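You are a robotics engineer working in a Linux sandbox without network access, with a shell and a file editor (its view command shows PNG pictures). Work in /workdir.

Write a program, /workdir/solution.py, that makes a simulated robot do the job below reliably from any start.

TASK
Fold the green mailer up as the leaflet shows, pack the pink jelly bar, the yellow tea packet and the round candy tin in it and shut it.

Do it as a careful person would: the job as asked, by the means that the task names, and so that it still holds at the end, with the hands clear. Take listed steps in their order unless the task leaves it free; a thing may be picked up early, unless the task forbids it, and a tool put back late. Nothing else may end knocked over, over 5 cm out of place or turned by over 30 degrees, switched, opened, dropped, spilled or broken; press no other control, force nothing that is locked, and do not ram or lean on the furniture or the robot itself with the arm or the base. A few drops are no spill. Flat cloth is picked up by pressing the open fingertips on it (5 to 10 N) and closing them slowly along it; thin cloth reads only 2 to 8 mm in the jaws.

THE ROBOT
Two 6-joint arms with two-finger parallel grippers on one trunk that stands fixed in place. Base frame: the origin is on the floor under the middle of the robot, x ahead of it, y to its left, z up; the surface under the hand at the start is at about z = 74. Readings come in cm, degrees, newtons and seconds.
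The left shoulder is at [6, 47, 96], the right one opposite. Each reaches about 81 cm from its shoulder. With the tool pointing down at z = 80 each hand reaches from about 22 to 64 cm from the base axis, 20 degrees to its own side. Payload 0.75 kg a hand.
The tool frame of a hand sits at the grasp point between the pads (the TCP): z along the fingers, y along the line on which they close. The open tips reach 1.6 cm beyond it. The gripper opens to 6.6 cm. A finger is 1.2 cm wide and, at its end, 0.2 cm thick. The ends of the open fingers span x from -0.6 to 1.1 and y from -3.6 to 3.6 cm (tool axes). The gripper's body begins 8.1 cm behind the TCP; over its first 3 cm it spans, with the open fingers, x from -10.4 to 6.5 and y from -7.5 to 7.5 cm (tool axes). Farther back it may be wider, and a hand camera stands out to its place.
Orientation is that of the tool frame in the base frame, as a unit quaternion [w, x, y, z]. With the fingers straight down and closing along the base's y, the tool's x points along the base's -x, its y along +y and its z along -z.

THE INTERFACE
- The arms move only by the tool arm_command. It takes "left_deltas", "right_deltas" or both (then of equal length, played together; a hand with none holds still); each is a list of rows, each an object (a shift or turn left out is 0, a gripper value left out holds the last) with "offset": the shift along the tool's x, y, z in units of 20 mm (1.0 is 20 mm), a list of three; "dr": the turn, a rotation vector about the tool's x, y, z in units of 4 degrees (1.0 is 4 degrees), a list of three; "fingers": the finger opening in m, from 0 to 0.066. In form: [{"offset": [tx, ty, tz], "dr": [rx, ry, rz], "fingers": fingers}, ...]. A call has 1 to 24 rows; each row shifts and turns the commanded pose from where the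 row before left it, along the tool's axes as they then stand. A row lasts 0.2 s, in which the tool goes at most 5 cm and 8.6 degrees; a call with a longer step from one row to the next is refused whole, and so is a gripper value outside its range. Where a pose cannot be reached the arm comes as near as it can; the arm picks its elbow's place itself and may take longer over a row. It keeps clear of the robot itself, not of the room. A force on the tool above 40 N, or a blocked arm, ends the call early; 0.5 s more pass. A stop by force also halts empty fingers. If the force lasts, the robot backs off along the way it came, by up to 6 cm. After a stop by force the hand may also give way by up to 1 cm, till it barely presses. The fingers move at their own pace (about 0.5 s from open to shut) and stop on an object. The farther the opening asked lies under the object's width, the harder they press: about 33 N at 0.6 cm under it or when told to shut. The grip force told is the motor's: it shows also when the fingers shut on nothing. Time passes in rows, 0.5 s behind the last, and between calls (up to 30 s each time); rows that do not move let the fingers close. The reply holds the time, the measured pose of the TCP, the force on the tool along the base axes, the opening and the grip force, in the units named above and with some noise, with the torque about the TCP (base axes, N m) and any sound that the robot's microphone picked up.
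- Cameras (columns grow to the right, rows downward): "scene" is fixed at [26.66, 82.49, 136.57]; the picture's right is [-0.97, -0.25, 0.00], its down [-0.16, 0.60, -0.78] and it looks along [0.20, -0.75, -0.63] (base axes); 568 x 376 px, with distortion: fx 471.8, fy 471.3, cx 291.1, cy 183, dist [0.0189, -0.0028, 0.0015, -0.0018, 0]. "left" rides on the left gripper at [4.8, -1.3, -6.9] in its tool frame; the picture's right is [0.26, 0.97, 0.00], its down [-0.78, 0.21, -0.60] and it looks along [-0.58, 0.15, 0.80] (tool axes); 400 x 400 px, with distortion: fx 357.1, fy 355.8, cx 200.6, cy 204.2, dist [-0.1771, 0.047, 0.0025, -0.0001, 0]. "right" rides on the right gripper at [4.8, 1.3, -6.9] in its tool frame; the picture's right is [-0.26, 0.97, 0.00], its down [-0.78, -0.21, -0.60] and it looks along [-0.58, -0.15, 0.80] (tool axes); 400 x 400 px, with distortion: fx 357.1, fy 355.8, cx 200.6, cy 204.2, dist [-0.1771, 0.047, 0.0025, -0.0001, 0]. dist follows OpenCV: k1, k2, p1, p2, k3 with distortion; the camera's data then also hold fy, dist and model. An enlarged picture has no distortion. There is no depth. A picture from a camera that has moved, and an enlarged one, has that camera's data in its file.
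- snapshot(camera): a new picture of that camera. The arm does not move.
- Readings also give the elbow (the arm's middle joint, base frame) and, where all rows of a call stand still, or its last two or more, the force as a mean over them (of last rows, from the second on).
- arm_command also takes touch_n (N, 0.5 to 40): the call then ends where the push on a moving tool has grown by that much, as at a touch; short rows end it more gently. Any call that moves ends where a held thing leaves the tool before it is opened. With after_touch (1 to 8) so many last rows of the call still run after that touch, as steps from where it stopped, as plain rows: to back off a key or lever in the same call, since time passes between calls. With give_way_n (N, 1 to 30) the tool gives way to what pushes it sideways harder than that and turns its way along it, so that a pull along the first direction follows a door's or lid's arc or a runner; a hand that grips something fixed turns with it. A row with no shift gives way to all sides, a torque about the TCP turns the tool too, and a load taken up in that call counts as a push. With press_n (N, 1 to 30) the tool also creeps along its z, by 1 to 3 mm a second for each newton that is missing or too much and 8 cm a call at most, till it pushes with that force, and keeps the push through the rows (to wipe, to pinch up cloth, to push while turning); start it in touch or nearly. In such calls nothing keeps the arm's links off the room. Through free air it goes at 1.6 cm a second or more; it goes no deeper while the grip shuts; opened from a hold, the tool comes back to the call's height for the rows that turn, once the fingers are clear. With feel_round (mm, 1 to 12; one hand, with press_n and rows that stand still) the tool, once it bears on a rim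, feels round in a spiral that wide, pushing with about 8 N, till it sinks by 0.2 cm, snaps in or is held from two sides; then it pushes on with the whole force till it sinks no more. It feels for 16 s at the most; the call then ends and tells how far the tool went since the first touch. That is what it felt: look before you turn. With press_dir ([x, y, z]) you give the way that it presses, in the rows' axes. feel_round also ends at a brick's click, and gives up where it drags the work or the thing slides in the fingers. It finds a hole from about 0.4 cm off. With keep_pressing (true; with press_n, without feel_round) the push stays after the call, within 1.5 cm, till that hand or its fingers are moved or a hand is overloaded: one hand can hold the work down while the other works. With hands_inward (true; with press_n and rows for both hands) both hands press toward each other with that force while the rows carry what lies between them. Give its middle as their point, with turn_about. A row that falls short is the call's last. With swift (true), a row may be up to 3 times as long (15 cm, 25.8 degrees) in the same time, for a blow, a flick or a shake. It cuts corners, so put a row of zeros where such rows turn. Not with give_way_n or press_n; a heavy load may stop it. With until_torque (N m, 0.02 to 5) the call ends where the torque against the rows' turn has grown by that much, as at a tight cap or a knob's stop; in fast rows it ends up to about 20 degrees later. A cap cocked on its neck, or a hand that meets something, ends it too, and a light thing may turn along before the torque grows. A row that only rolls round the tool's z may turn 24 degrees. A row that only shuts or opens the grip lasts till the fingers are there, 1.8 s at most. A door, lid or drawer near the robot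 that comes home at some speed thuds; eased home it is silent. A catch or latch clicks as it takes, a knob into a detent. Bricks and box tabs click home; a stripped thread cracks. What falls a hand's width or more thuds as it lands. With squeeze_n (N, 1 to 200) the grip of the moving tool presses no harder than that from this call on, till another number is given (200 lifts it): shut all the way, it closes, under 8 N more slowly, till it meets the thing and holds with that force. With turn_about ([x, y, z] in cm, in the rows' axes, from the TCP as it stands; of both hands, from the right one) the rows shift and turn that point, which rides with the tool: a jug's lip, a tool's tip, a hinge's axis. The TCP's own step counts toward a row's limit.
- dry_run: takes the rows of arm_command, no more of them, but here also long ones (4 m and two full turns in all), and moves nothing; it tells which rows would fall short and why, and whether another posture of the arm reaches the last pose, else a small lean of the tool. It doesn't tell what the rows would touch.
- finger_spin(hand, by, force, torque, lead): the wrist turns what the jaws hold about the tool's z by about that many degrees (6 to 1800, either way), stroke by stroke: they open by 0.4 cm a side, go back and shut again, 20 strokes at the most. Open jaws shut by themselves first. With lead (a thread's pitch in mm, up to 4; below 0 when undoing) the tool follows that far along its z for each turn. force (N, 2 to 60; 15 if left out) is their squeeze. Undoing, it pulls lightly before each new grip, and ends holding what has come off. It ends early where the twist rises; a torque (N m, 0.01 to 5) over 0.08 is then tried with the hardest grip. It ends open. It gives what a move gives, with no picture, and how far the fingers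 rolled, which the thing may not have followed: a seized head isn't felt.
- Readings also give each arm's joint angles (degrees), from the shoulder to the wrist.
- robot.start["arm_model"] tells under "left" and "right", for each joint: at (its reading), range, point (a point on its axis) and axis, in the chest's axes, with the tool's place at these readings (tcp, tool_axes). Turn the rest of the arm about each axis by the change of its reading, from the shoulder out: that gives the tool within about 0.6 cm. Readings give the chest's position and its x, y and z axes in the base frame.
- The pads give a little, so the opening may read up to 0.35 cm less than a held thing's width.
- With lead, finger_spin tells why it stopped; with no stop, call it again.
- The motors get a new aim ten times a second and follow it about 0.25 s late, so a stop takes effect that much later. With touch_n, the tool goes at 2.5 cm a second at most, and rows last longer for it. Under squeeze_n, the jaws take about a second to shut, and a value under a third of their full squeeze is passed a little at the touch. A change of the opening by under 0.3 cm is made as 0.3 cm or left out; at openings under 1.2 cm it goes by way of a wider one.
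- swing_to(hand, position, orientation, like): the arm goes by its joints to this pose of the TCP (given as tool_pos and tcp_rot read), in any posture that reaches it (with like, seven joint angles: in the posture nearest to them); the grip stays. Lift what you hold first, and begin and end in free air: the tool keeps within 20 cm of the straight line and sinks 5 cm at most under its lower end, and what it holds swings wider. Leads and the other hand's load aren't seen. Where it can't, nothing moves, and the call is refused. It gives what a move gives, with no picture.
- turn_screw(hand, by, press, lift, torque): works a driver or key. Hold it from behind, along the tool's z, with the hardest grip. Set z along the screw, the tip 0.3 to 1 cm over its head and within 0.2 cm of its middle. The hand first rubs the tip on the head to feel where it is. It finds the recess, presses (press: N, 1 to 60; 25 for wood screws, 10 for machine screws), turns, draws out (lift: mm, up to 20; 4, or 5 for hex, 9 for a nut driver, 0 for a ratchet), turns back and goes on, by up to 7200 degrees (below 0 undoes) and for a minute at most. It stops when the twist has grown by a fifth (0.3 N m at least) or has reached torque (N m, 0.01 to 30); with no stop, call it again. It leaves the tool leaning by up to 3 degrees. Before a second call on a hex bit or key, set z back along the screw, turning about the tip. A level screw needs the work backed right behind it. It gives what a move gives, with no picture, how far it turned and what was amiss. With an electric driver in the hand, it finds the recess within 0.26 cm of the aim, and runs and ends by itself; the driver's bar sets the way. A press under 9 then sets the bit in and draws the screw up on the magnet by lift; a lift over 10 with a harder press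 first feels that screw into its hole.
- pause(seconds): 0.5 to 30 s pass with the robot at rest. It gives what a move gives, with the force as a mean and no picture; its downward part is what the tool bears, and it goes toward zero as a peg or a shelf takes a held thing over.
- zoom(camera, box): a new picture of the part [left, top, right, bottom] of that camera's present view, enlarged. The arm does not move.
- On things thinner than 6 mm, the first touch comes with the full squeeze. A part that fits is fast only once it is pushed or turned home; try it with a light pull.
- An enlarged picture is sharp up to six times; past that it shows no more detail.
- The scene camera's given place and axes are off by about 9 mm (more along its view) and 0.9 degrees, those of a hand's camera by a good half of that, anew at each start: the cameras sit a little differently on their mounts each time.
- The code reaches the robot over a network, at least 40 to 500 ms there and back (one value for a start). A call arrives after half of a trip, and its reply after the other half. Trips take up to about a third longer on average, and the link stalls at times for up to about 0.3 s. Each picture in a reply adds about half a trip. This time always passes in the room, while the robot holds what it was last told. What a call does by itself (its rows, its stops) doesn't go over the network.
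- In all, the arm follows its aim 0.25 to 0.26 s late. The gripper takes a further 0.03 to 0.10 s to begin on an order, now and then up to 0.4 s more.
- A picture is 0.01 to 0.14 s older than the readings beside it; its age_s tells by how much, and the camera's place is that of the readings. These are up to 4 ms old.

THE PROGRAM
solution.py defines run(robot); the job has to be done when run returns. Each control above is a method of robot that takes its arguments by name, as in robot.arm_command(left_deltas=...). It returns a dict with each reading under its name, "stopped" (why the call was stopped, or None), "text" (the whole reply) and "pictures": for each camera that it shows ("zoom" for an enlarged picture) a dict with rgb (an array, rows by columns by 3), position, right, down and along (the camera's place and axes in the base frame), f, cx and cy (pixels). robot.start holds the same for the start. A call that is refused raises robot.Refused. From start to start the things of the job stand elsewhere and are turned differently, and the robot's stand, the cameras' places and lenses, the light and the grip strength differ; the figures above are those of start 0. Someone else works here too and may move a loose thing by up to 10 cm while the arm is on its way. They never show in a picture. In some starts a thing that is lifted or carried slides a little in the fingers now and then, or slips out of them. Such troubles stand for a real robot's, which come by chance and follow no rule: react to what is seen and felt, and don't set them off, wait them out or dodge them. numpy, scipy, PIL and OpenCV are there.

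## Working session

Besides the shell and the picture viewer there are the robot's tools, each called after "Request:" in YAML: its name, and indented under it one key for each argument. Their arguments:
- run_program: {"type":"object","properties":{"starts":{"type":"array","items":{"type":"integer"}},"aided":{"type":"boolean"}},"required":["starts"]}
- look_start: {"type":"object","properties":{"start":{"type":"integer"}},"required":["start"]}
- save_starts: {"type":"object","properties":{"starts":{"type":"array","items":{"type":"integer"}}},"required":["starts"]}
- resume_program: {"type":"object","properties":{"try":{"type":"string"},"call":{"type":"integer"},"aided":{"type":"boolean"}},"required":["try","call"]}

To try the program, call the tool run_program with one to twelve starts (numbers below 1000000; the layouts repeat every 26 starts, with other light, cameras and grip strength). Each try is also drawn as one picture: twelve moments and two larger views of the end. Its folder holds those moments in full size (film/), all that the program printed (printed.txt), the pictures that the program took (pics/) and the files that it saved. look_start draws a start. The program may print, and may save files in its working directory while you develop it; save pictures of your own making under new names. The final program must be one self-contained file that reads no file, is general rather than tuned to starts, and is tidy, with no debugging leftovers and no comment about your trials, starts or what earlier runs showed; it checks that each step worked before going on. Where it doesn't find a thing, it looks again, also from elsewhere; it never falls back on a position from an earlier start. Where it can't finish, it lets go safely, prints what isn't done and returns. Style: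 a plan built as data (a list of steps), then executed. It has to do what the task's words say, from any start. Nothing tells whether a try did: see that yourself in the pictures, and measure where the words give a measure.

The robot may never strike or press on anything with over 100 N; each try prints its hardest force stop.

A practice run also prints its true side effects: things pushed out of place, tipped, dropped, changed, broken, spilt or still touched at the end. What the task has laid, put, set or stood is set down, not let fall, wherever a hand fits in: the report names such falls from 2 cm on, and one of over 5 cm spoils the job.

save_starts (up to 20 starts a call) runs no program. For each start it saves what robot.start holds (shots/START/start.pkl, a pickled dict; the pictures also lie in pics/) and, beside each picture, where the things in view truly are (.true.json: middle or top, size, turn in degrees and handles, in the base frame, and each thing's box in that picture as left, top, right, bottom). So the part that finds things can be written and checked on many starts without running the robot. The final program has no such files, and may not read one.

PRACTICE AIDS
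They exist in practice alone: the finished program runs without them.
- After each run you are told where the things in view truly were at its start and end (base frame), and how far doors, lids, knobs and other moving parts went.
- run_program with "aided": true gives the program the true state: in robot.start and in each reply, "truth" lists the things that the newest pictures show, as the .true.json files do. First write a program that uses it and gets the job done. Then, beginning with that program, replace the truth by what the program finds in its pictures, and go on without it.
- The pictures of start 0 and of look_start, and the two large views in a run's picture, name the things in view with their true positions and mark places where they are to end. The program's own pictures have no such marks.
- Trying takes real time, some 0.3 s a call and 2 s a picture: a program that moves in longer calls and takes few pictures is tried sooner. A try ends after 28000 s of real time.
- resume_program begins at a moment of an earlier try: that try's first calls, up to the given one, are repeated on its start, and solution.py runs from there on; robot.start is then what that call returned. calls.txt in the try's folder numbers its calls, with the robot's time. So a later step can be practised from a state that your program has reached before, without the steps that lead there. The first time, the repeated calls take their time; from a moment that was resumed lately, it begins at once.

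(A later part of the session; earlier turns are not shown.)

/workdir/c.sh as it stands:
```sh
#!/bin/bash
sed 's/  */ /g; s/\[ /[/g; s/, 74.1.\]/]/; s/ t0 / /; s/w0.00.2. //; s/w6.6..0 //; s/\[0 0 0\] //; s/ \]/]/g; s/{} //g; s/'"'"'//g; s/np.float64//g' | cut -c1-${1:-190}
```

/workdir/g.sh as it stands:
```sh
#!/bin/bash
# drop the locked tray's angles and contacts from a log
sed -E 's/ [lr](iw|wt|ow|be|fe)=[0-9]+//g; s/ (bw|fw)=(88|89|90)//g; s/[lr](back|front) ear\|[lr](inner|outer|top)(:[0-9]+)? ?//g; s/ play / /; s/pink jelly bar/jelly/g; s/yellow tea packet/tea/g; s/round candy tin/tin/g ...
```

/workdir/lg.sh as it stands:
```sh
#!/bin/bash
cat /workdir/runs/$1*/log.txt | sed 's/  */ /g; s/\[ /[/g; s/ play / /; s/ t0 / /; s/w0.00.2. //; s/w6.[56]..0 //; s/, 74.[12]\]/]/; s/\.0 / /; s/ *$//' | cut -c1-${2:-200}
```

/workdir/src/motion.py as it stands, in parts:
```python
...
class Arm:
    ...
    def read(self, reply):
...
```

```bash
cd /workdir; for s in 6 0 17; do echo "## $s"; cat runs/060_start$s/log.txt | ./c.sh 170; done
```

```text
## 6
miss [0.23 0.01] 0.2
found [32.33 3.11 -7.76] 17.25 60.0 [38.5 -23.5] [0. 0.2 -0.2 0. -0. 2.3] [-0.4 0.2 -0.2 1.4 -0.7 1.7]
0 [0] find the mailer and the boar x1 t=100 cpu=8 [32 3 -8] 
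 ! 77 Stopped(stopped in row 2 (left hand): the force on the tool passed its limit at 40 N (the readings are from after the stop); the commanded pose is no [start_front, 
 ! 102 Trouble(the front panel stands at 5 degrees) [verify, verify]
 ! 111 Stopped(stopped in row 2 (left hand): the force on the tool passed its limit at 40 N (the readings are from after the stop); the commanded pose is no [start_front,
1 [54] start the front walls fold x4 t=268 cpu=13 [34 7 16] f=24
2 [137] fold the front wall up x1 t=298 cpu=14 [34 7 21] f=69
3 [152] start the back walls fold x1 t=362 cpu=16 [35 7 18] b=42
 ! 181 Stopped(a hand fell short) [crease_back, make_room, bring]
4 [176] fold the back wall up x2 t=464 cpu=19 [36 15 -2] b=87
 ! 235 Stopped(a hand fell short) [fold_ears, grip, make_room]
5 [228] fold the left ears in x2 t=550 cpu=22 [43 12 4] lfe=91 lbe=87
6 [267] fold the right ears in x1 t=603 cpu=23 [43 12 -5] rfe=91 rbe=89
7 [294] start the right side walls x1 t=618 cpu=23 [43 12 -5] ro=26
 ! 330 Trouble(the right outer panel stands at 52 degrees) [verify, verify]
 ! 344 Stopped(stopped in row 8 (right hand): the force on the tool passed its limit at 40 N (the readings are from after the stop); the commanded pose is n [roll_side, p
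 ! 366 Stopped(stopped in row 8 (right hand): the force on the tool passed its limit at 40 N (the readings are from after the stop); the commanded pose is n [roll_side, p
 ! 385 Stopped(stopped in row 8 (right hand): the force on the tool passed its limit at 40 N (the readings are from after the stop); the commanded pose is n [roll_side, p
8 [301] roll the right side wall in FAILED t=805 cpu=28 [47 0 19] ro=51 rt=34 ri=72
end [48.3, -0.5, 74.1] -72.0 bw=80 fw=70 rbe=90 rfe=89 riw=72 row=51 rwt=34
## 0
miss [0.06 -0.31] -0.3
found [44.87 20.73 12.21] 26.25 71.0 [45. -14.] [0.9 -0. -0.3 -3.6 0.1 -1.8] [1.5 -0. 0.1 -4.4 -0.6 -5.5]
0 [0] find the mailer and the boar x1 t=108 cpu=8 [45 21 12] 
 ! 55 Trouble(the right hand finds no place to draw the mailer by) [start_front, slide, slide]
 ! 62 Trouble(the right hand finds no place to draw the mailer by) [start_front, slide, slide]
 ! 65 Trouble(the right hand finds no place to draw the mailer by) [start_front, slide, slide]
 ! 68 Trouble(the right hand finds no place to draw the mailer by) [start_front, slide, slide]
1 [55] start the front walls fold FAILED t=132 cpu=9 [45 21 12] 
end [44.8, 21.1, 74.1] -78.0 
## 17
miss [0.3 -0.36] -0.5
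found [32.5 20.84 26.46] 21.25 62.0 [39.5 -9.5] [0.5 0.2 -0.3 -3.1 -0.9 -0.1] [-0.2 0.2 0.1 -0.4 0.2 -1.8]
0 [0] find the mailer and the boar x1 t=94 cpu=8 [33 21 26] 
 ! 93 Trouble(the front panel stands at 1 degrees) [verify, verify]
 ! 112 Trouble(the front panel stands at 1 degrees) [verify, verify]
 ! 143 Trouble(the front panel stands at 1 degrees) [verify, verify]
 ! 162 Trouble(the front panel stands at 1 degrees) [verify, verify]
1 [53] start the front walls fold FAILED t=303 cpu=16 [36 20 8] 
end [35.4, 20.3, 74.2] -81.0 
```

```bash
cd /workdir && sed -n '/== 1/,/== 3/p' runs/060_start6/detail.txt | grep -v "^$\|^left\|^right\|^time\|^chest\|park" | ./c.sh 125 | head -75
```

```text
== 1 start the front walls fold
spot [34. 4.5 15.] 0.7 0.1s {dig: 0.8} {board: 1.2, leaflet: 0.7}
slide [32.33 3.11 -7.76] -> [34. 4.5 15.]
63 128.2 slid l [-0.41 10.82 1.98] [-1 1 -10] [33.7, 4.3, 74.2] -78.0 
68 LOOK () moved [-0.12 -0.16] -2.8 [33.7, 4.3, 74.2] -78.0 
spot [33.93 4.32 12.24] 0.8 0.1s {dig: 1.4, body: 1.0} {board: 1.2, leaflet: 0.8}
69 143.1 to l [2.86 -4.47 2.42] [-7 11 1] [33.7, 4.3, 74.2] -78.0 
70 145.6 go l [2.77 -4.3 0.16] [6 -13 14] [33.7, 4.3, 74.1] -78.0 
72 LOOK () moved [0. 0.] 0.5 [33.7, 4.3, 74.1] -78.0 
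73 149.9 to r [-11.82 -6.28 1.57] w6.57/0 [2 1 2] [33.7, 4.3, 74.1] -78.0 
74 152.0 go r [-10.59 -6.39 0.29] w6.59/1 [-10 -4 -1] [33.9, 4.5, 74.1] -77.0 
75 153.5 go r [-10.5 -6.37 1.07] w6.59/1 [-7 1 -12] [34.0, 4.5, 74.2] -77.0 fw=7 
76 155.0 go r [-10.19 -6.49 2.61] w6.59/1 [-9 3 -11] [34.0, 4.5, 74.4] -77.0 t3 bw=3 fw=14 
77 156.0 STOP stopped in row 2 (left hand): the force on the tool passed its limit at 40 N (the readings are from after the s
 -83.9]
stops so far: 1, the hardest at 40 N
stopped in row 2 (left hand): the force on the tool passed its limit at 40 N (the readings are from after the stop); the comm
TROUBLE Stopped(stopped in row 2 (left hand): the force on the tool passed its limit at 40 N (the readings are from after the
86 LOOK (front,) moved [0.31 0.95] 0.5 [33.8, 5.3, 74.1] -77.0 
spot [34.02 5.32 13.24] 0.7 0.1s {dig: 1.3, body: 1.3} {leaflet: 0.7}
87 177.3 to l [2.94 -4.68 2.72] [-8 11 3] [33.8, 5.3, 74.1] -77.0 
88 179.8 go l [2.76 -4.31 0.14] [-1 -4 14] [33.8, 5.4, 74.1] -77.0 
90 LOOK () moved [-0. 0.1] 0.2 [33.8, 5.4, 74.1] -77.0 
91 183.9 to r [-11.78 -6.24 1.68] w6.57/0 [-5 -5 2] [33.8, 5.4, 74.1] -77.0 
92 186.2 go r [-10.31 -6.3 0.32] w6.59/1 [-12 -3 -4] [34.2, 5.7, 74.1] -76.0 
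93 187.7 go r [-10.23 -6.26 1.09] w6.59/1 [-10 1 -11] [34.3, 5.7, 74.2] -76.0 fw=8 
94 189.2 go r [-9.8 -6.42 2.47] w6.59/1 [-11 1 -12] [34.3, 5.7, 74.3] -76.0 t2 bw=2 fw=16 
95 191.1 go r [-6.95 -7.02 4.45] w6.57/0 [-11 -7 2] [34.4, 5.7, 74.1] -75.0 fw=4 
96 192.8 go r [-10.86 -6.2 5.32] w6.57/0 [12 10 -6] [34.4, 5.7, 74.1] -75.0 fw=4 
97 194.7 go l [2.95 -4.65 2.49] [7 -12 -10] [34.3, 5.6, 74.2] -75.0 fw=4 
102 LOOK (front,) moved [0.56 0.07] 1.8 [34.3, 5.6, 74.2] -75.0 fw=5
TROUBLE Trouble(the front panel stands at 5 degrees)
105 LOOK (front,) moved [0. 0.] -0.0 [34.3, 5.6, 74.2] -75.0 fw=5
spot [33.52 7.12 15.24] 1.1 0.1s {dig: 1.1, body: 1.2} {leaflet: 1.1}
slide [34.52 5.62 15.24] -> [33.52 7.12 15.24]
TROUBLE Stopped(stopped in row 2 (left hand): the force on the tool passed its limit at 40 N (the readings are from after the
120 LOOK (front,) moved [-0.83 1.15] -0.0 [33.2, 6.5, 74.2] -75.0 fw=5
spot [33.42 6.51 15.24] 1.1 0.1s {dig: 1.1, body: 1.1} {leaflet: 1.4}
121 242.2 to l [3.03 -4.39 2.38] [-2 3 3] [33.2, 6.5, 74.2] -75.0 fw=4 
122 244.9 go l [2.83 -4.24 0.15] [2 -7 13] [33.2, 6.6, 74.1] -75.0 fw=4 
124 LOOK () moved [0.02 0.07] -0.4 [33.2, 6.6, 74.1] -75.0 fw=4
125 249.2 to r [-11.87 -6.07 1.47] w6.59/0 [2 1 -1] [33.2, 6.6, 74.1] -75.0 fw=4 
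126 251.3 go r [-10.51 -6.49 0.29] w6.59/0 [-11 -2 0] [33.4, 6.7, 74.1] -75.0 fw=4 
127 252.8 go r [-10.24 -6.41 1.19] w6.59/1 [-10 1 -10] [33.6, 6.9, 74.1] -75.0 fw=13 
128 254.3 go r [-9.78 -6.44 2.52] w6.59/0 [-9 1 -10] [33.6, 6.9, 74.2] -75.0 fw=26 
129 256.2 go r [-7.95 -6.51 4.65] w6.59/1 [-17 -6 4] [33.6, 6.8, 74.1] -74.0 fw=55 
130 257.9 go r [-10.89 -6.38 5.2] w6.59/0 [12 10 -6] [33.6, 6.8, 74.1] -74.0 fw=24 
131 259.8 go l [2.97 -4.64 2.49] [8 -13 -10] [33.6, 6.8, 74.2] -74.0 fw=24 
136 LOOK (front,) moved [0.44 0.12] 1.4 [33.6, 6.8, 74.2] -74.0 fw=24
== 2 fold the front wall up
138 275.3 to l [3.9 2.8 2.56] [0 0 1] [33.6, 6.8, 74.2] -74.0 fw=24 
139 277.8 go l [3.81 3.13 0.21] [3 -8 9] [33.5, 6.8, 74.1] -74.0 fw=24 
141 LOOK () moved [-0.05 0.01] -0.3 [33.5, 6.8, 74.1] -74.0 fw=24
142 281.9 to r [-11.63 -4.64 1.88] w6.59/0 [3 2 1] [33.5, 6.8, 74.1] -74.0 fw=24 
143 284.4 go r [-5.79 -4.82 3.99] w5.04/2 [-16 -6 4] [34.1, 6.9, 74.4] -71.0 t3 bw=3 fw=70 
144 286.1 go r [-1.63 -4.68 2.67] w3.61/3 [-17 -11 13] [34.4, 6.9, 74.1] -69.0 fw=137 lfe=-3 rfe=-3 
145 287.9 go r [-6.48 -4.98 7.86] w3.53/0 [12 9 -8] [34.4, 6.9, 74.1] -69.0 fw=69 
146 289.8 go l [3.64 2.93 2.65] [7 -10 -10] [34.3, 6.8, 74.2] -69.0 fw=69 
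151 LOOK (front,) moved [0.67 -0.14] 5.1 [34.3, 6.8, 74.2] -69.0 fw=69
== 3 start the back walls fold
```

```bash
cd /workdir && sed -n '/== 1/,/== 3/p' runs/060_start17/detail.txt | grep -v "^$\|^left\|^right\|^time\|^chest\|park" | ./c.sh 125 | head -48; grep "spot\|slide" runs/060_start0/detail.txt | head -2 | ./c.sh
```

```text
== 1 start the front walls fold
spot [35. 19.5 9.] 1.4 0.1s {body: 1.4, reach: 1.4} {}
slide [32.5 20.84 26.46] -> [35. 19.5 9.]
61 121.9 slid l [0.44 10.89 2.03] [2 0 -10] [34.8, 20.2, 74.2] -78.0 
66 LOOK () moved [0.14 0.3] 2.5 [34.8, 20.2, 74.2] -78.0 
spot [35. 19.5 9.] 1.4 0.1s {body: 1.4, reach: 1.4} {}
slide [35.09 19.82 11.45] -> [35. 19.5 9.]
72 145.5 slid l [0.29 10.89 2.1] [-1 -1 -10] [34.8, 20.1, 74.2] -82.0 
77 LOOK () moved [0.12 0.2] -1.5 [34.8, 20.1, 74.2] -82.0 
spot [35.09 19.72 7.45] 1.2 0.1s {reach: 1.4, body: 1.2} {}
78 160.0 to l [2.78 -4.54 2.5] [-7 6 2] [34.8, 20.1, 74.2] -82.0 
79 162.4 go l [2.8 -4.35 0.23] [-1 -1 17] [34.8, 20.1, 74.1] -82.0 
81 LOOK () moved [0.03 0.05] 0.1 [34.8, 20.1, 74.1] -82.0 
82 166.0 to r [-11.79 -6.27 1.69] w6.59/0 [6 7 1] [34.8, 20.1, 74.1] -82.0 
83 168.0 go r [-10.57 -6.44 0.58] w6.59/0 [-10 -5 -3] [35.1, 20.3, 74.1] -82.0 fw=3 
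84 169.6 go r [-10.42 -6.43 1.13] w6.59/0 [-3 7 -10] [35.2, 20.4, 74.2] -82.0 fw=8 
85 171.0 go r [-8.28 -7.12 3.15] w6.59/0 [-2 0 -8] [35.2, 20.4, 74.1] -82.0 
86 172.8 go r [-6.8 -7.37 4.26] w6.59/0 [-14 -18 3] [35.2, 20.4, 74.1] -82.0 
87 174.5 go r [-11.01 -6.32 5.22] w6.59/0 [12 20 -5] [35.2, 20.4, 74.1] -82.0 
88 176.3 go l [2.94 -4.52 2.37] [5 -5 -10] [35.2, 20.3, 74.2] -82.0 
93 LOOK (front,) moved [0.39 0.1] -0.1 [35.2, 20.3, 74.2] -82.0 
TROUBLE Trouble(the front panel stands at 1 degrees)
96 LOOK (front,) moved [0. 0.] 0.0 [35.2, 20.3, 74.2] -82.0 
spot [35.49 19.91 7.45] 1.2 0.1s {reach: 1.2} {leaflet: 1.3}
97 190.5 to l [2.91 -4.46 2.5] [-2 2 3] [35.2, 20.3, 74.2] -82.0 
98 192.9 go l [2.81 -4.26 0.23] [-3 -1 18] [35.2, 20.3, 74.1] -82.0 
100 LOOK () moved [0.01 0.05] 0.3 [35.2, 20.3, 74.1] -82.0 
101 196.9 to r [-11.67 -6.34 1.52] w6.59/0 [2 2 2] [35.2, 20.4, 74.1] -82.0 
102 199.3 go r [-10.32 -6.39 0.68] w6.59/0 [-14 -10 -1] [35.7, 20.7, 74.1] -82.0 fw=3 
103 200.7 go r [-10.05 -6.44 0.97] w6.59/0 [-7 2 -11] [35.9, 20.7, 74.2] -81.0 fw=6 
104 202.2 go r [-7.9 -7.36 2.91] w6.59/0 [0 -1 -7] [35.9, 20.7, 74.1] -81.0 
105 204.0 go r [-6.53 -7.67 4.01] w6.59/0 [-14 -19 4] [35.9, 20.7, 74.1] -81.0 
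106 205.7 go r [-11.01 -6.25 5.05] w6.59/0 [14 21 -5] [35.9, 20.7, 74.1] -81.0 
107 207.5 go l [3.1 -4.45 2.6] [8 -5 -9] [35.8, 20.7, 74.2] -81.0 
112 LOOK (front,) moved [0.64 0.26] 0.7 [35.8, 20.7, 74.2] -81.0 
TROUBLE Trouble(the front panel stands at 1 degrees)
115 LOOK (front,) moved [0. 0.] 0.0 [35.8, 20.7, 74.2] -81.0 
spot [35. 19.5 9.] 1.4 0.1s {body: 1.4, reach: 1.4} {}
slide [36.1 20.31 8.45] -> [35. 19.5 9.]
122 232.7 slid l [-0.3 10.82 2.19] [-1 0 -10] [34.7, 20.0, 74.2] -81.0 
127 LOOK () moved [0.01 0.12] -0.5 [34.7, 20.0, 74.2] -81.0 
spot [34.99 19.62 8.45] 1.3 0.1s {reach: 1.4, body: 1.3} {}
128 247.2 to l [3.09 -4.22 2.42] [-5 6 2] [34.7, 20.0, 74.2] -81.0 
129 249.6 go l [2.99 -4.21 0.22] [1 1 21] [34.7, 20.0, 74.1] -81.0 
131 LOOK () moved [0. 0.02] 0.6 [34.7, 20.0, 74.1] -81.0 
132 253.4 to r [-12.21 -6.51 1.68] w6.59/0 [-8 -13 2] [34.7, 20.0, 74.1] -81.0 
133 255.4 go r [-10.75 -6.47 0.52] w6.59/0 [-14 -12 -4] [34.8, 20.1, 74.1] -81.0 fw=2 
134 256.9 go r [-10.69 -6.39 1.07] w6.59/1 [-6 3 -10] [34.9, 20.2, 74.2] -81.0 fw=7 
spot [41. 16.5 -4.] 2.2 0.1s {}
slide [44.87 20.73 12.21] -> [41. 16.5 -4.]
```

```bash
cd /workdir && cat > tx.sh <<'E'
#!/bin/bash
# tx.sh run first last : compact readings of calls
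python - "$@" <<'P'
import sys,re,glob
t=open(glob.glob(f'/workdir/runs/{sys.argv[1]}*/text.txt')[0]).read()
for b in t.split('--- ')[1:]:
    n=int(b.split()[0])
    if int(sys.argv[2])<=n<=int(sys.argv[3]):
        h=sys.argv[4] if len(sys.argv)>4 else '(?:left|right)'
        out=[re.sub(r'\s+',' ',b.split('\n')[0])[:70]]+[x[0][0]+':'+x[1] for x in re.findall(r'^('+h+r')_(?:tool_pos|force|joint angles): (.*)',b,re.M)]
        out+=[l[:260] for l in b.split('\n')[1:] if l and not re.match(r'(left|right)_|time|chest|stops so|stopped in|picture|camera',l)]
        print(' '.join(out).replace(', ',' '))
P
E
chmod +x tx.sh; ./tx.sh 060_start6 75 77; ./tx.sh 060_start6 106 111 left; ./tx.sh 060_start6 181 181; ./tx.sh 060_start6 235 235; ./lg.sh 028 300 | ./g.sh | cut -c1-130 | sed -n 3,14p
```

```text
75 arm_command {'right_deltas': 4} None  l:[38.09 1.98 75.58] l:[5.7 -5.8 14.7] l:[45.4 46.2 0.0 86.1 47.9 36.2 21.9] r:[27.81 -4.22 76.92] r:[-7.1 -0.2 -11.7] r:[55.9 33.4 0.0 106.9 44.9 24.9 -89.1] right joints allow a turn about the tool's z of: [260.0 -80.0]
76 arm_command {'right_deltas': 4} None  l:[38.15 1.98 75.7] l:[5.8 -4.5 15.6] l:[45.3 46.1 0.0 86.1 47.9 36.2 21.9] r:[28.18 -4.24 78.45] r:[-9.2 0.5 -10.7] r:[55.4 31.8 0.0 105.7 40.1 28.0 -84.9] right joints allow a turn about the tool's z of: [260.0 -90.0]
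77 arm_command {'right_deltas': 6} stopped in row 2 (left hand): the f l:[38.16 1.89 75.9] l:[-2.3 0.1 1.8] l:[45.4 45.9 0.0 86.0 48.1 36.2 21.6] r:[28.57 -3.98 79.06] r:[3.6 3.4 2.3] r:[55.3 31.2 0.0 105.1 39.0 28.1 -83.9] right joints allow a turn about the tool's z of: [260.0 -90.0]
106 arm_command {'left_deltas': 17} None  l:[31.9 16.48 78.24] l:[-6.1 7.2 1.9] l:[44.3 26.6 0.0 111.6 17.3 39.9 33.6] left joints allow a turn about the tool's z of: [210.0 -140.0]
107 arm_command {'right_deltas': 19} None  l:[31.94 16.42 78.27] l:[-3.6 4.2 1.6] l:[44.3 26.6 0.0 111.5 17.2 39.9 33.6] right joints allow a turn about the tool's z of: [160.0 -180.0]
108 arm_command {'left_deltas': 5 'right_deltas': 5} None  l:[31.78 16.62 75.83] l:[3.8 -4.7 9.4] l:[44.4 29.9 0.0 112.0 18.0 36.5 31.9] left joints allow a turn about the tool's z of: [200.0 -140.0] right joints allow a turn about the tool's z of: [170.0 -180.0]
109 arm_command {'left_deltas': 2 'right_deltas': 2} None  l:[30.36 18.62 75.86] l:[9.8 -11.7 1.0] l:[43.6 27.6 0.0 116.7 19.0 35.6 29.6] left joints allow a turn about the tool's z of: [200.0 -140.0] right joints allow a turn about the tool's z of: [160.0 -180.0]
110 arm_command {'left_deltas': 3 'right_deltas': 3} None  l:[30.43 18.6 75.8] l:[-17.4 15.7 24.0] l:[43.6 28.2 0.0 115.5 17.9 37.5 30.8] left joints allow a turn about the tool's z of: [200.0 -140.0] right joints allow a turn about the tool's z of: [160.0 -180.0]
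111 arm_command {'left_deltas': 3 'right_deltas': 3} stopped in row 2 l:[30.54 18.39 75.92] l:[4.1 -5.3 1.1] l:[43.7 28.5 0.0 114.7 17.6 38.4 31.1] left joints allow a turn about the tool's z of: [200.0 -140.0] right joints allow a turn about the tool's z of: [160.0 -180.0]
181 arm_command {'right_deltas': 12} None  l:[31.27 28.27 102.31] l:[1.1 -1.2 -2.2] l:[31.5 -14.9 0.0 114.1 8.6 70.3 -54.6] r:[30.38 4.04 78.23] r:[-4.0 -8.7 7.0] r:[62.7 38.9 0.0 98.4 59.6 5.6 -102.7] right hand out of reach approached as far as the arm can: row 5 (row 5: the arm can't take that pose from this posture; short by 0.6 cm and 2.0 degrees) right joints allow a turn about the tool's z of: [250.0 -70.0]
235 arm_command {'left_deltas': 12} None  l:[33.28 17.19 78.4] l:[-5.9 7.8 4.8] l:[46.8 22.2 0.0 137.6 176.1 21.3 146.7] r:[35.13 -6.02 103.99] r:[1.0 0.9 -1.0] r:[52.6 21.1 0.0 65.8 5.1 81.8 -45.9] left hand out of reach approached as far as the arm can: row 6 (row 6: joint 4 at its end (1 is at the shoulder); short by 1.0 cm and 3.0 degrees) left joints allow a turn about the tool's z of: [320.0 -20.0]
[33.51 18.94 14.55] {'card-leaflet': 0.2, 'right-reach': 1.3, 'right-body': 1.1}
8 21.4 to r [-12.11 -6.58 1.31] [-6 -8 2] [33.5, 18.9] -75
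9 24.3 to l [3.05 -4.47 2.58] [-2 2 2] [33.5, 18.9] -75
10 26.9 l [2.98 -4.41 0.37] [2 -3 19] [33.5, 19.0] -75
trial 5 3
11 28.9 to r [-11.99 -6.49 1.38] [-1 -1 2] [33.5, 19.0] -75
12 31 r [-10.84 -6.22 0.6 ] [-18 -12 2] [33.7, 19.1] -76.0 fw=2
13 32.5 r [-10.78 -6.15 0.89] [-7 2 -9] [33.7, 19.1] -76 fw=5
14 33.6 r [-12.62 -6.36 1.87] [13 16 -8] [33.8, 19.1] -76
trial 7 3
15 36 to r [-11.69 -6.5 1.23] [3 1 1] [33.8, 19.1] -76.0
16 38.2 r [-10.67 -6.33 0.59] [-19 -12 0] [34.0, 19.3] -76 fw=2
```

```bash
cd /workdir && ./lg.sh 028 300 | ./g.sh | cut -c1-100 | sed -n 15,42p; grep -n "def flick_front" -A16 old/x/x_*.py | head -5; grep -l "trial" old/x/*.py; sed -n '/== 1/,$p' runs/060_start17/detail.txt | grep " go r" | ./c.sh 100 | sed -n '11,19p'
```

```text
17 39.6 r [-10.46 -6.34 0.84] [-7 4 -11] [34.2, 19.4] -75 fw=4
18 40.9 r [-12.83 -6.42 1.77] [14 17 -8] [34.2, 19.4] -75
trial 7 1
19 43.4 to r [-11.99 -6.42 1.4 ] [-11 -11 1] [34.1, 19.4] -75
20 45.5 r [-10.75 -6.1 0.51] [-19 -13 1] [34.4, 19.5] -75 fw=1
21 47 r [-10.6 -6.18 0.94] [-10 0 -9] [34.5, 19.6] -75.0 fw=6
22 48.4 r [-12.72 -6.41 1.73] [16 18 -7] [34.5, 19.5] -75
trial 7 5
23 50.8 to r [-11.87 -6.48 1.43] [-11 -12 3] [34.5, 19.5] -75
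24 52.9 r [-10.85 -6.36 0.42] [-18 -10 3] [34.6, 19.7] -75 fw=1
25 54.4 r [-10.81 -6.22 0.78] [-7 3 -8] [34.7, 19.7] -76 fw=5
26 55.8 r [-12.6 -6.34 1.7 ] [15 16 -8] [34.7, 19.7] -76
trial 7 3
27 58.2 to r [-11.96 -6.38 1.11] [2 4 0] [34.7, 19.7] -76
28 60.4 r [-10.87 -6.3 0.56] [-19 -12 2] [34.8, 19.8] -76 fw=2
29 61.9 r [-10.75 -6.14 1.08] [-11 0 -8] [34.9, 19.9] -77 fw=7
30 63.3 r [-10.63 -6.31 1.83] w6.59/1 [-22 -13 0] [34.9, 19.8] -76 fw=14
31 65.3 r [-8.63 -6.15 4.59] [-22 -14 7] [34.9, 19.9] -76 fw=52
32 67 r [-10.91 -6.4 4.8 ] [16 18 -6] [34.9, 19.8] -76.0 fw=23
33 68.9 l [3. -4.3 2.33] [8 -8 -10] [35.0, 19.8] -76 fw=23
34 71.4 to l [3.63 3.21 2.4 ] [-1 0 -6] [35.0, 19.8] -76 fw=23
35 73.9 l [3.77 3.12 0.4 ] [2 -4 20] [35.0, 19.8] -76 fw=23
36 76.2 to r [-11.75 -4.87 1.63] [-2 -2 2] [35.0, 19.9] -76 fw=23
37 78.7 r [-6.22 -4.65 4.01] w5.10/2 [-20 -16 5] [35.2, 19.8, 74.3] -75 t2 bw=2 fw=72
38 80.2 r [-2.28 -4.49 2.9 ] w3.61/4 [-26 -22 11] [35.4, 19.8] -74 fw=137 lfe=-4 rfe=-3
39 81.3 r [-1.91 -3.91 2.81] w3.61/4 [-25 -19 14] [35.4, 19.9] -74 fw=142 lfe=-14 rfe=-14
40 82.4 r [-1.65 -3.87 2.62] w3.65/5 [-26 -22 17] [35.5, 19.9] -74 fw=146 lfe=-25 rfe=-25
41 84.3 r [-6.58 -5.14 7.34] w3.51/0 [18 18 -7] [35.5, 19.9] -74 fw=79 lfe=-10 rfe=-10
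old/x/x_10.py
133 255.4 go r [-10.75 -6.47 0.52] w6.59/0 [-14 -12 -4] [34.8, 20.1, 74.1] -81.0 fw=2 
134 256.9 go r [-10.69 -6.39 1.07] w6.59/1 [-6 3 -10] [34.9, 20.2, 74.2] -81.0 fw=7 
135 258.3 go r [-8.49 -7.03 3.07] w6.59/0 [-1 0 -8] [34.9, 20.1, 74.1] -81.0 
136 260.2 go r [-6.82 -7.19 4.38] w6.59/0 [-15 -18 3] [34.9, 20.1, 74.1] -81.0 
137 261.8 go r [-11.02 -6.32 5.16] w6.59/0 [14 19 -6] [34.9, 20.1, 74.1] -81.0 
152 286.4 go r [-10.34 -6.35 0.71] w6.59/0 [-13 -9 2] [35.3, 20.4, 74.1] -81.0 fw=4 
153 287.8 go r [-10.18 -6.42 1.05] w6.59/0 [-6 3 -11] [35.5, 20.5, 74.2] -81.0 fw=7 
154 289.3 go r [-8.11 -7.3 2.88] w6.59/0 [-2 0 -7] [35.4, 20.4, 74.1] -81.0 
155 291.1 go r [-6.68 -7.49 4.06] w6.59/0 [-14 -17 3] [35.4, 20.4, 74.1] -81.0 
```

```bash
cd /workdir && grep -l "press_n" old/x/*.py; cat > lat.py <<'E'
import sys,re,glob,ast
import numpy as np
from scipy.spatial.transform import Rotation as R
def calls(run):
    t=open(glob.glob(f'/workdir/runs/{run}*/text.txt')[0]).read(); out={}
    for b in t.split('--- ')[1:]:
        d={k:ast.literal_eval(v) for k,v in re.findall(r'^((?:left|right)_[a-z_ ]+): ([\[\d-].*)',b,re.M)}
        if d: out[int(b.split()[0])]=d
    return out
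def lateral(d,h):
    w,x,y,z=d[h+'_tcp_rot']; Z=R.from_quat([x,y,z,w]).as_matrix()[:,2]
    tq=np.array(d[h+'_wrist_torque'])+np.cross(Z*.20,d[h+'_force'])
    return np.cross(tq,Z)/.217,Z
if __name__=='__main__':
    C=calls(sys.argv[1]); a=np.radians(float(sys.argv[2])); B=R.from_rotvec([0,0,a]).as_matrix()
    for n in eval(sys.argv[3]):
        if n in C: print(n,'R',(B.T@lateral(C[n],'right')[0]).round(1),'L',(B.T@lateral(C[n],'left')[0]).round(1),'Lz~',round(np.linalg.norm(lateral(C[n],'left')[0])/np.hypot(*lateral(C[n],'left')[1][:2]),1))
E
python lat.py 060_start17 8 "[*range(78,88),102,103,133,134,152,153]"; python lat.py 060_start6 13 "[70,74,75,76,92,93,94,126,127,128,129]"; python lat.py 028 14 "range(27,33)"
```

```text
78 R [-1.4 -1.4 -0.4] L [-6.9  3.5 -0.1] Lz~ 14.3
79 R [-0.8 -0.9 -0.3] L [-6.1 -8.6  6.4] Lz~ 23.4
82 R [3.5 4.1 2.4] L [-7.  -9.   6.8] Lz~ 25.3
83 R [-10.9  -4.7  -3.5] L [-4.5 -8.2  5.7] Lz~ 21.0
84 R [-2.8  3.1  1.5] L [-3.3 -7.5  5. ] Lz~ 18.4
85 R [-0.9 -1.8 -1.1] L [-2.7 -8.5  5.4] Lz~ 20.2
86 R [-11.3 -10.6  -6.2] L [-3.3 -7.1  4.8] Lz~ 17.7
87 R [ 9.8 10.6  6.4] L [-2.6 -7.4  4.8] Lz~ 17.7
102 R [-15.7  -8.9  -6.2] L [-4.4 -8.3  5.8] Lz~ 21.1
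103 R [-6.5 -0.4 -0.8] L [-1.2 -8.   4.7] Lz~ 17.9
133 R [-11.9  -8.5  -5.4] L [-5.1 -8.2  5.9] Lz~ 21.6
134 R [-4.8  0.  -0.3] L [-4.  -7.7  5.3] Lz~ 19.5
152 R [-14.1  -6.3  -4.6] L [-3.8 -7.4  5.1] Lz~ 18.7
153 R [-4.8 -0.1 -0.4] L [-3.8 -8.4  5.6] Lz~ 20.7
70 R [3.8 1.6 0.6] L [  3.  -14.8   8.3] Lz~ 31.3
74 R [-12.2  -3.2  -2.5] L [  2.6 -11.1   6.2] Lz~ 23.6
75 R [-5.5 -2.9 -1.8] L [  1.5 -11.1   6.5] Lz~ 23.6
76 R [-7.1 -1.5 -1.1] L [  1.3 -10.5   6.2] Lz~ 22.3
92 R [-14.   -3.5  -2.8] L [ 0.7 -9.2  5.5] Lz~ 19.7
93 R [-8.  -2.7 -1.9] L [ 0.8 -8.8  5.2] Lz~ 18.8
94 R [-9.8 -2.8 -1.9] L [ 0.9 -9.2  5.4] Lz~ 19.6
126 R [-12.9  -2.1  -1.8] L [-0.6 -7.9  5. ] Lz~ 17.2
127 R [-8.2 -2.5 -1.7] L [ 0.3 -8.   4.9] Lz~ 17.2
128 R [-7.8 -2.5 -1.5] L [ 0.4 -7.6  4.7] Lz~ 16.3
129 R [-14.7  -2.9  -1.7] L [ 0.6 -8.7  5.2] Lz~ 18.5
27 R [2.  2.6 1.4] L [ 0.8 -6.6  4. ] Lz~ 14.3
28 R [-20.9  -8.9  -5.9] L [ 1.3 -7.2  4.2] Lz~ 15.6
29 R [-10.   -1.7  -1.5] L [ 2.4 -6.5  3.6] Lz~ 14.3
30 R [-19.4  -7.6  -4.6] L [ 1.4 -7.1  4.2] Lz~ 15.5
31 R [-20.4  -7.9  -4.6] L [ 2.5 -7.8  4.4] Lz~ 17.1
32 R [13.7  9.6  5.6] L [ 3.1 -7.7  4.2] Lz~ 17.1
```

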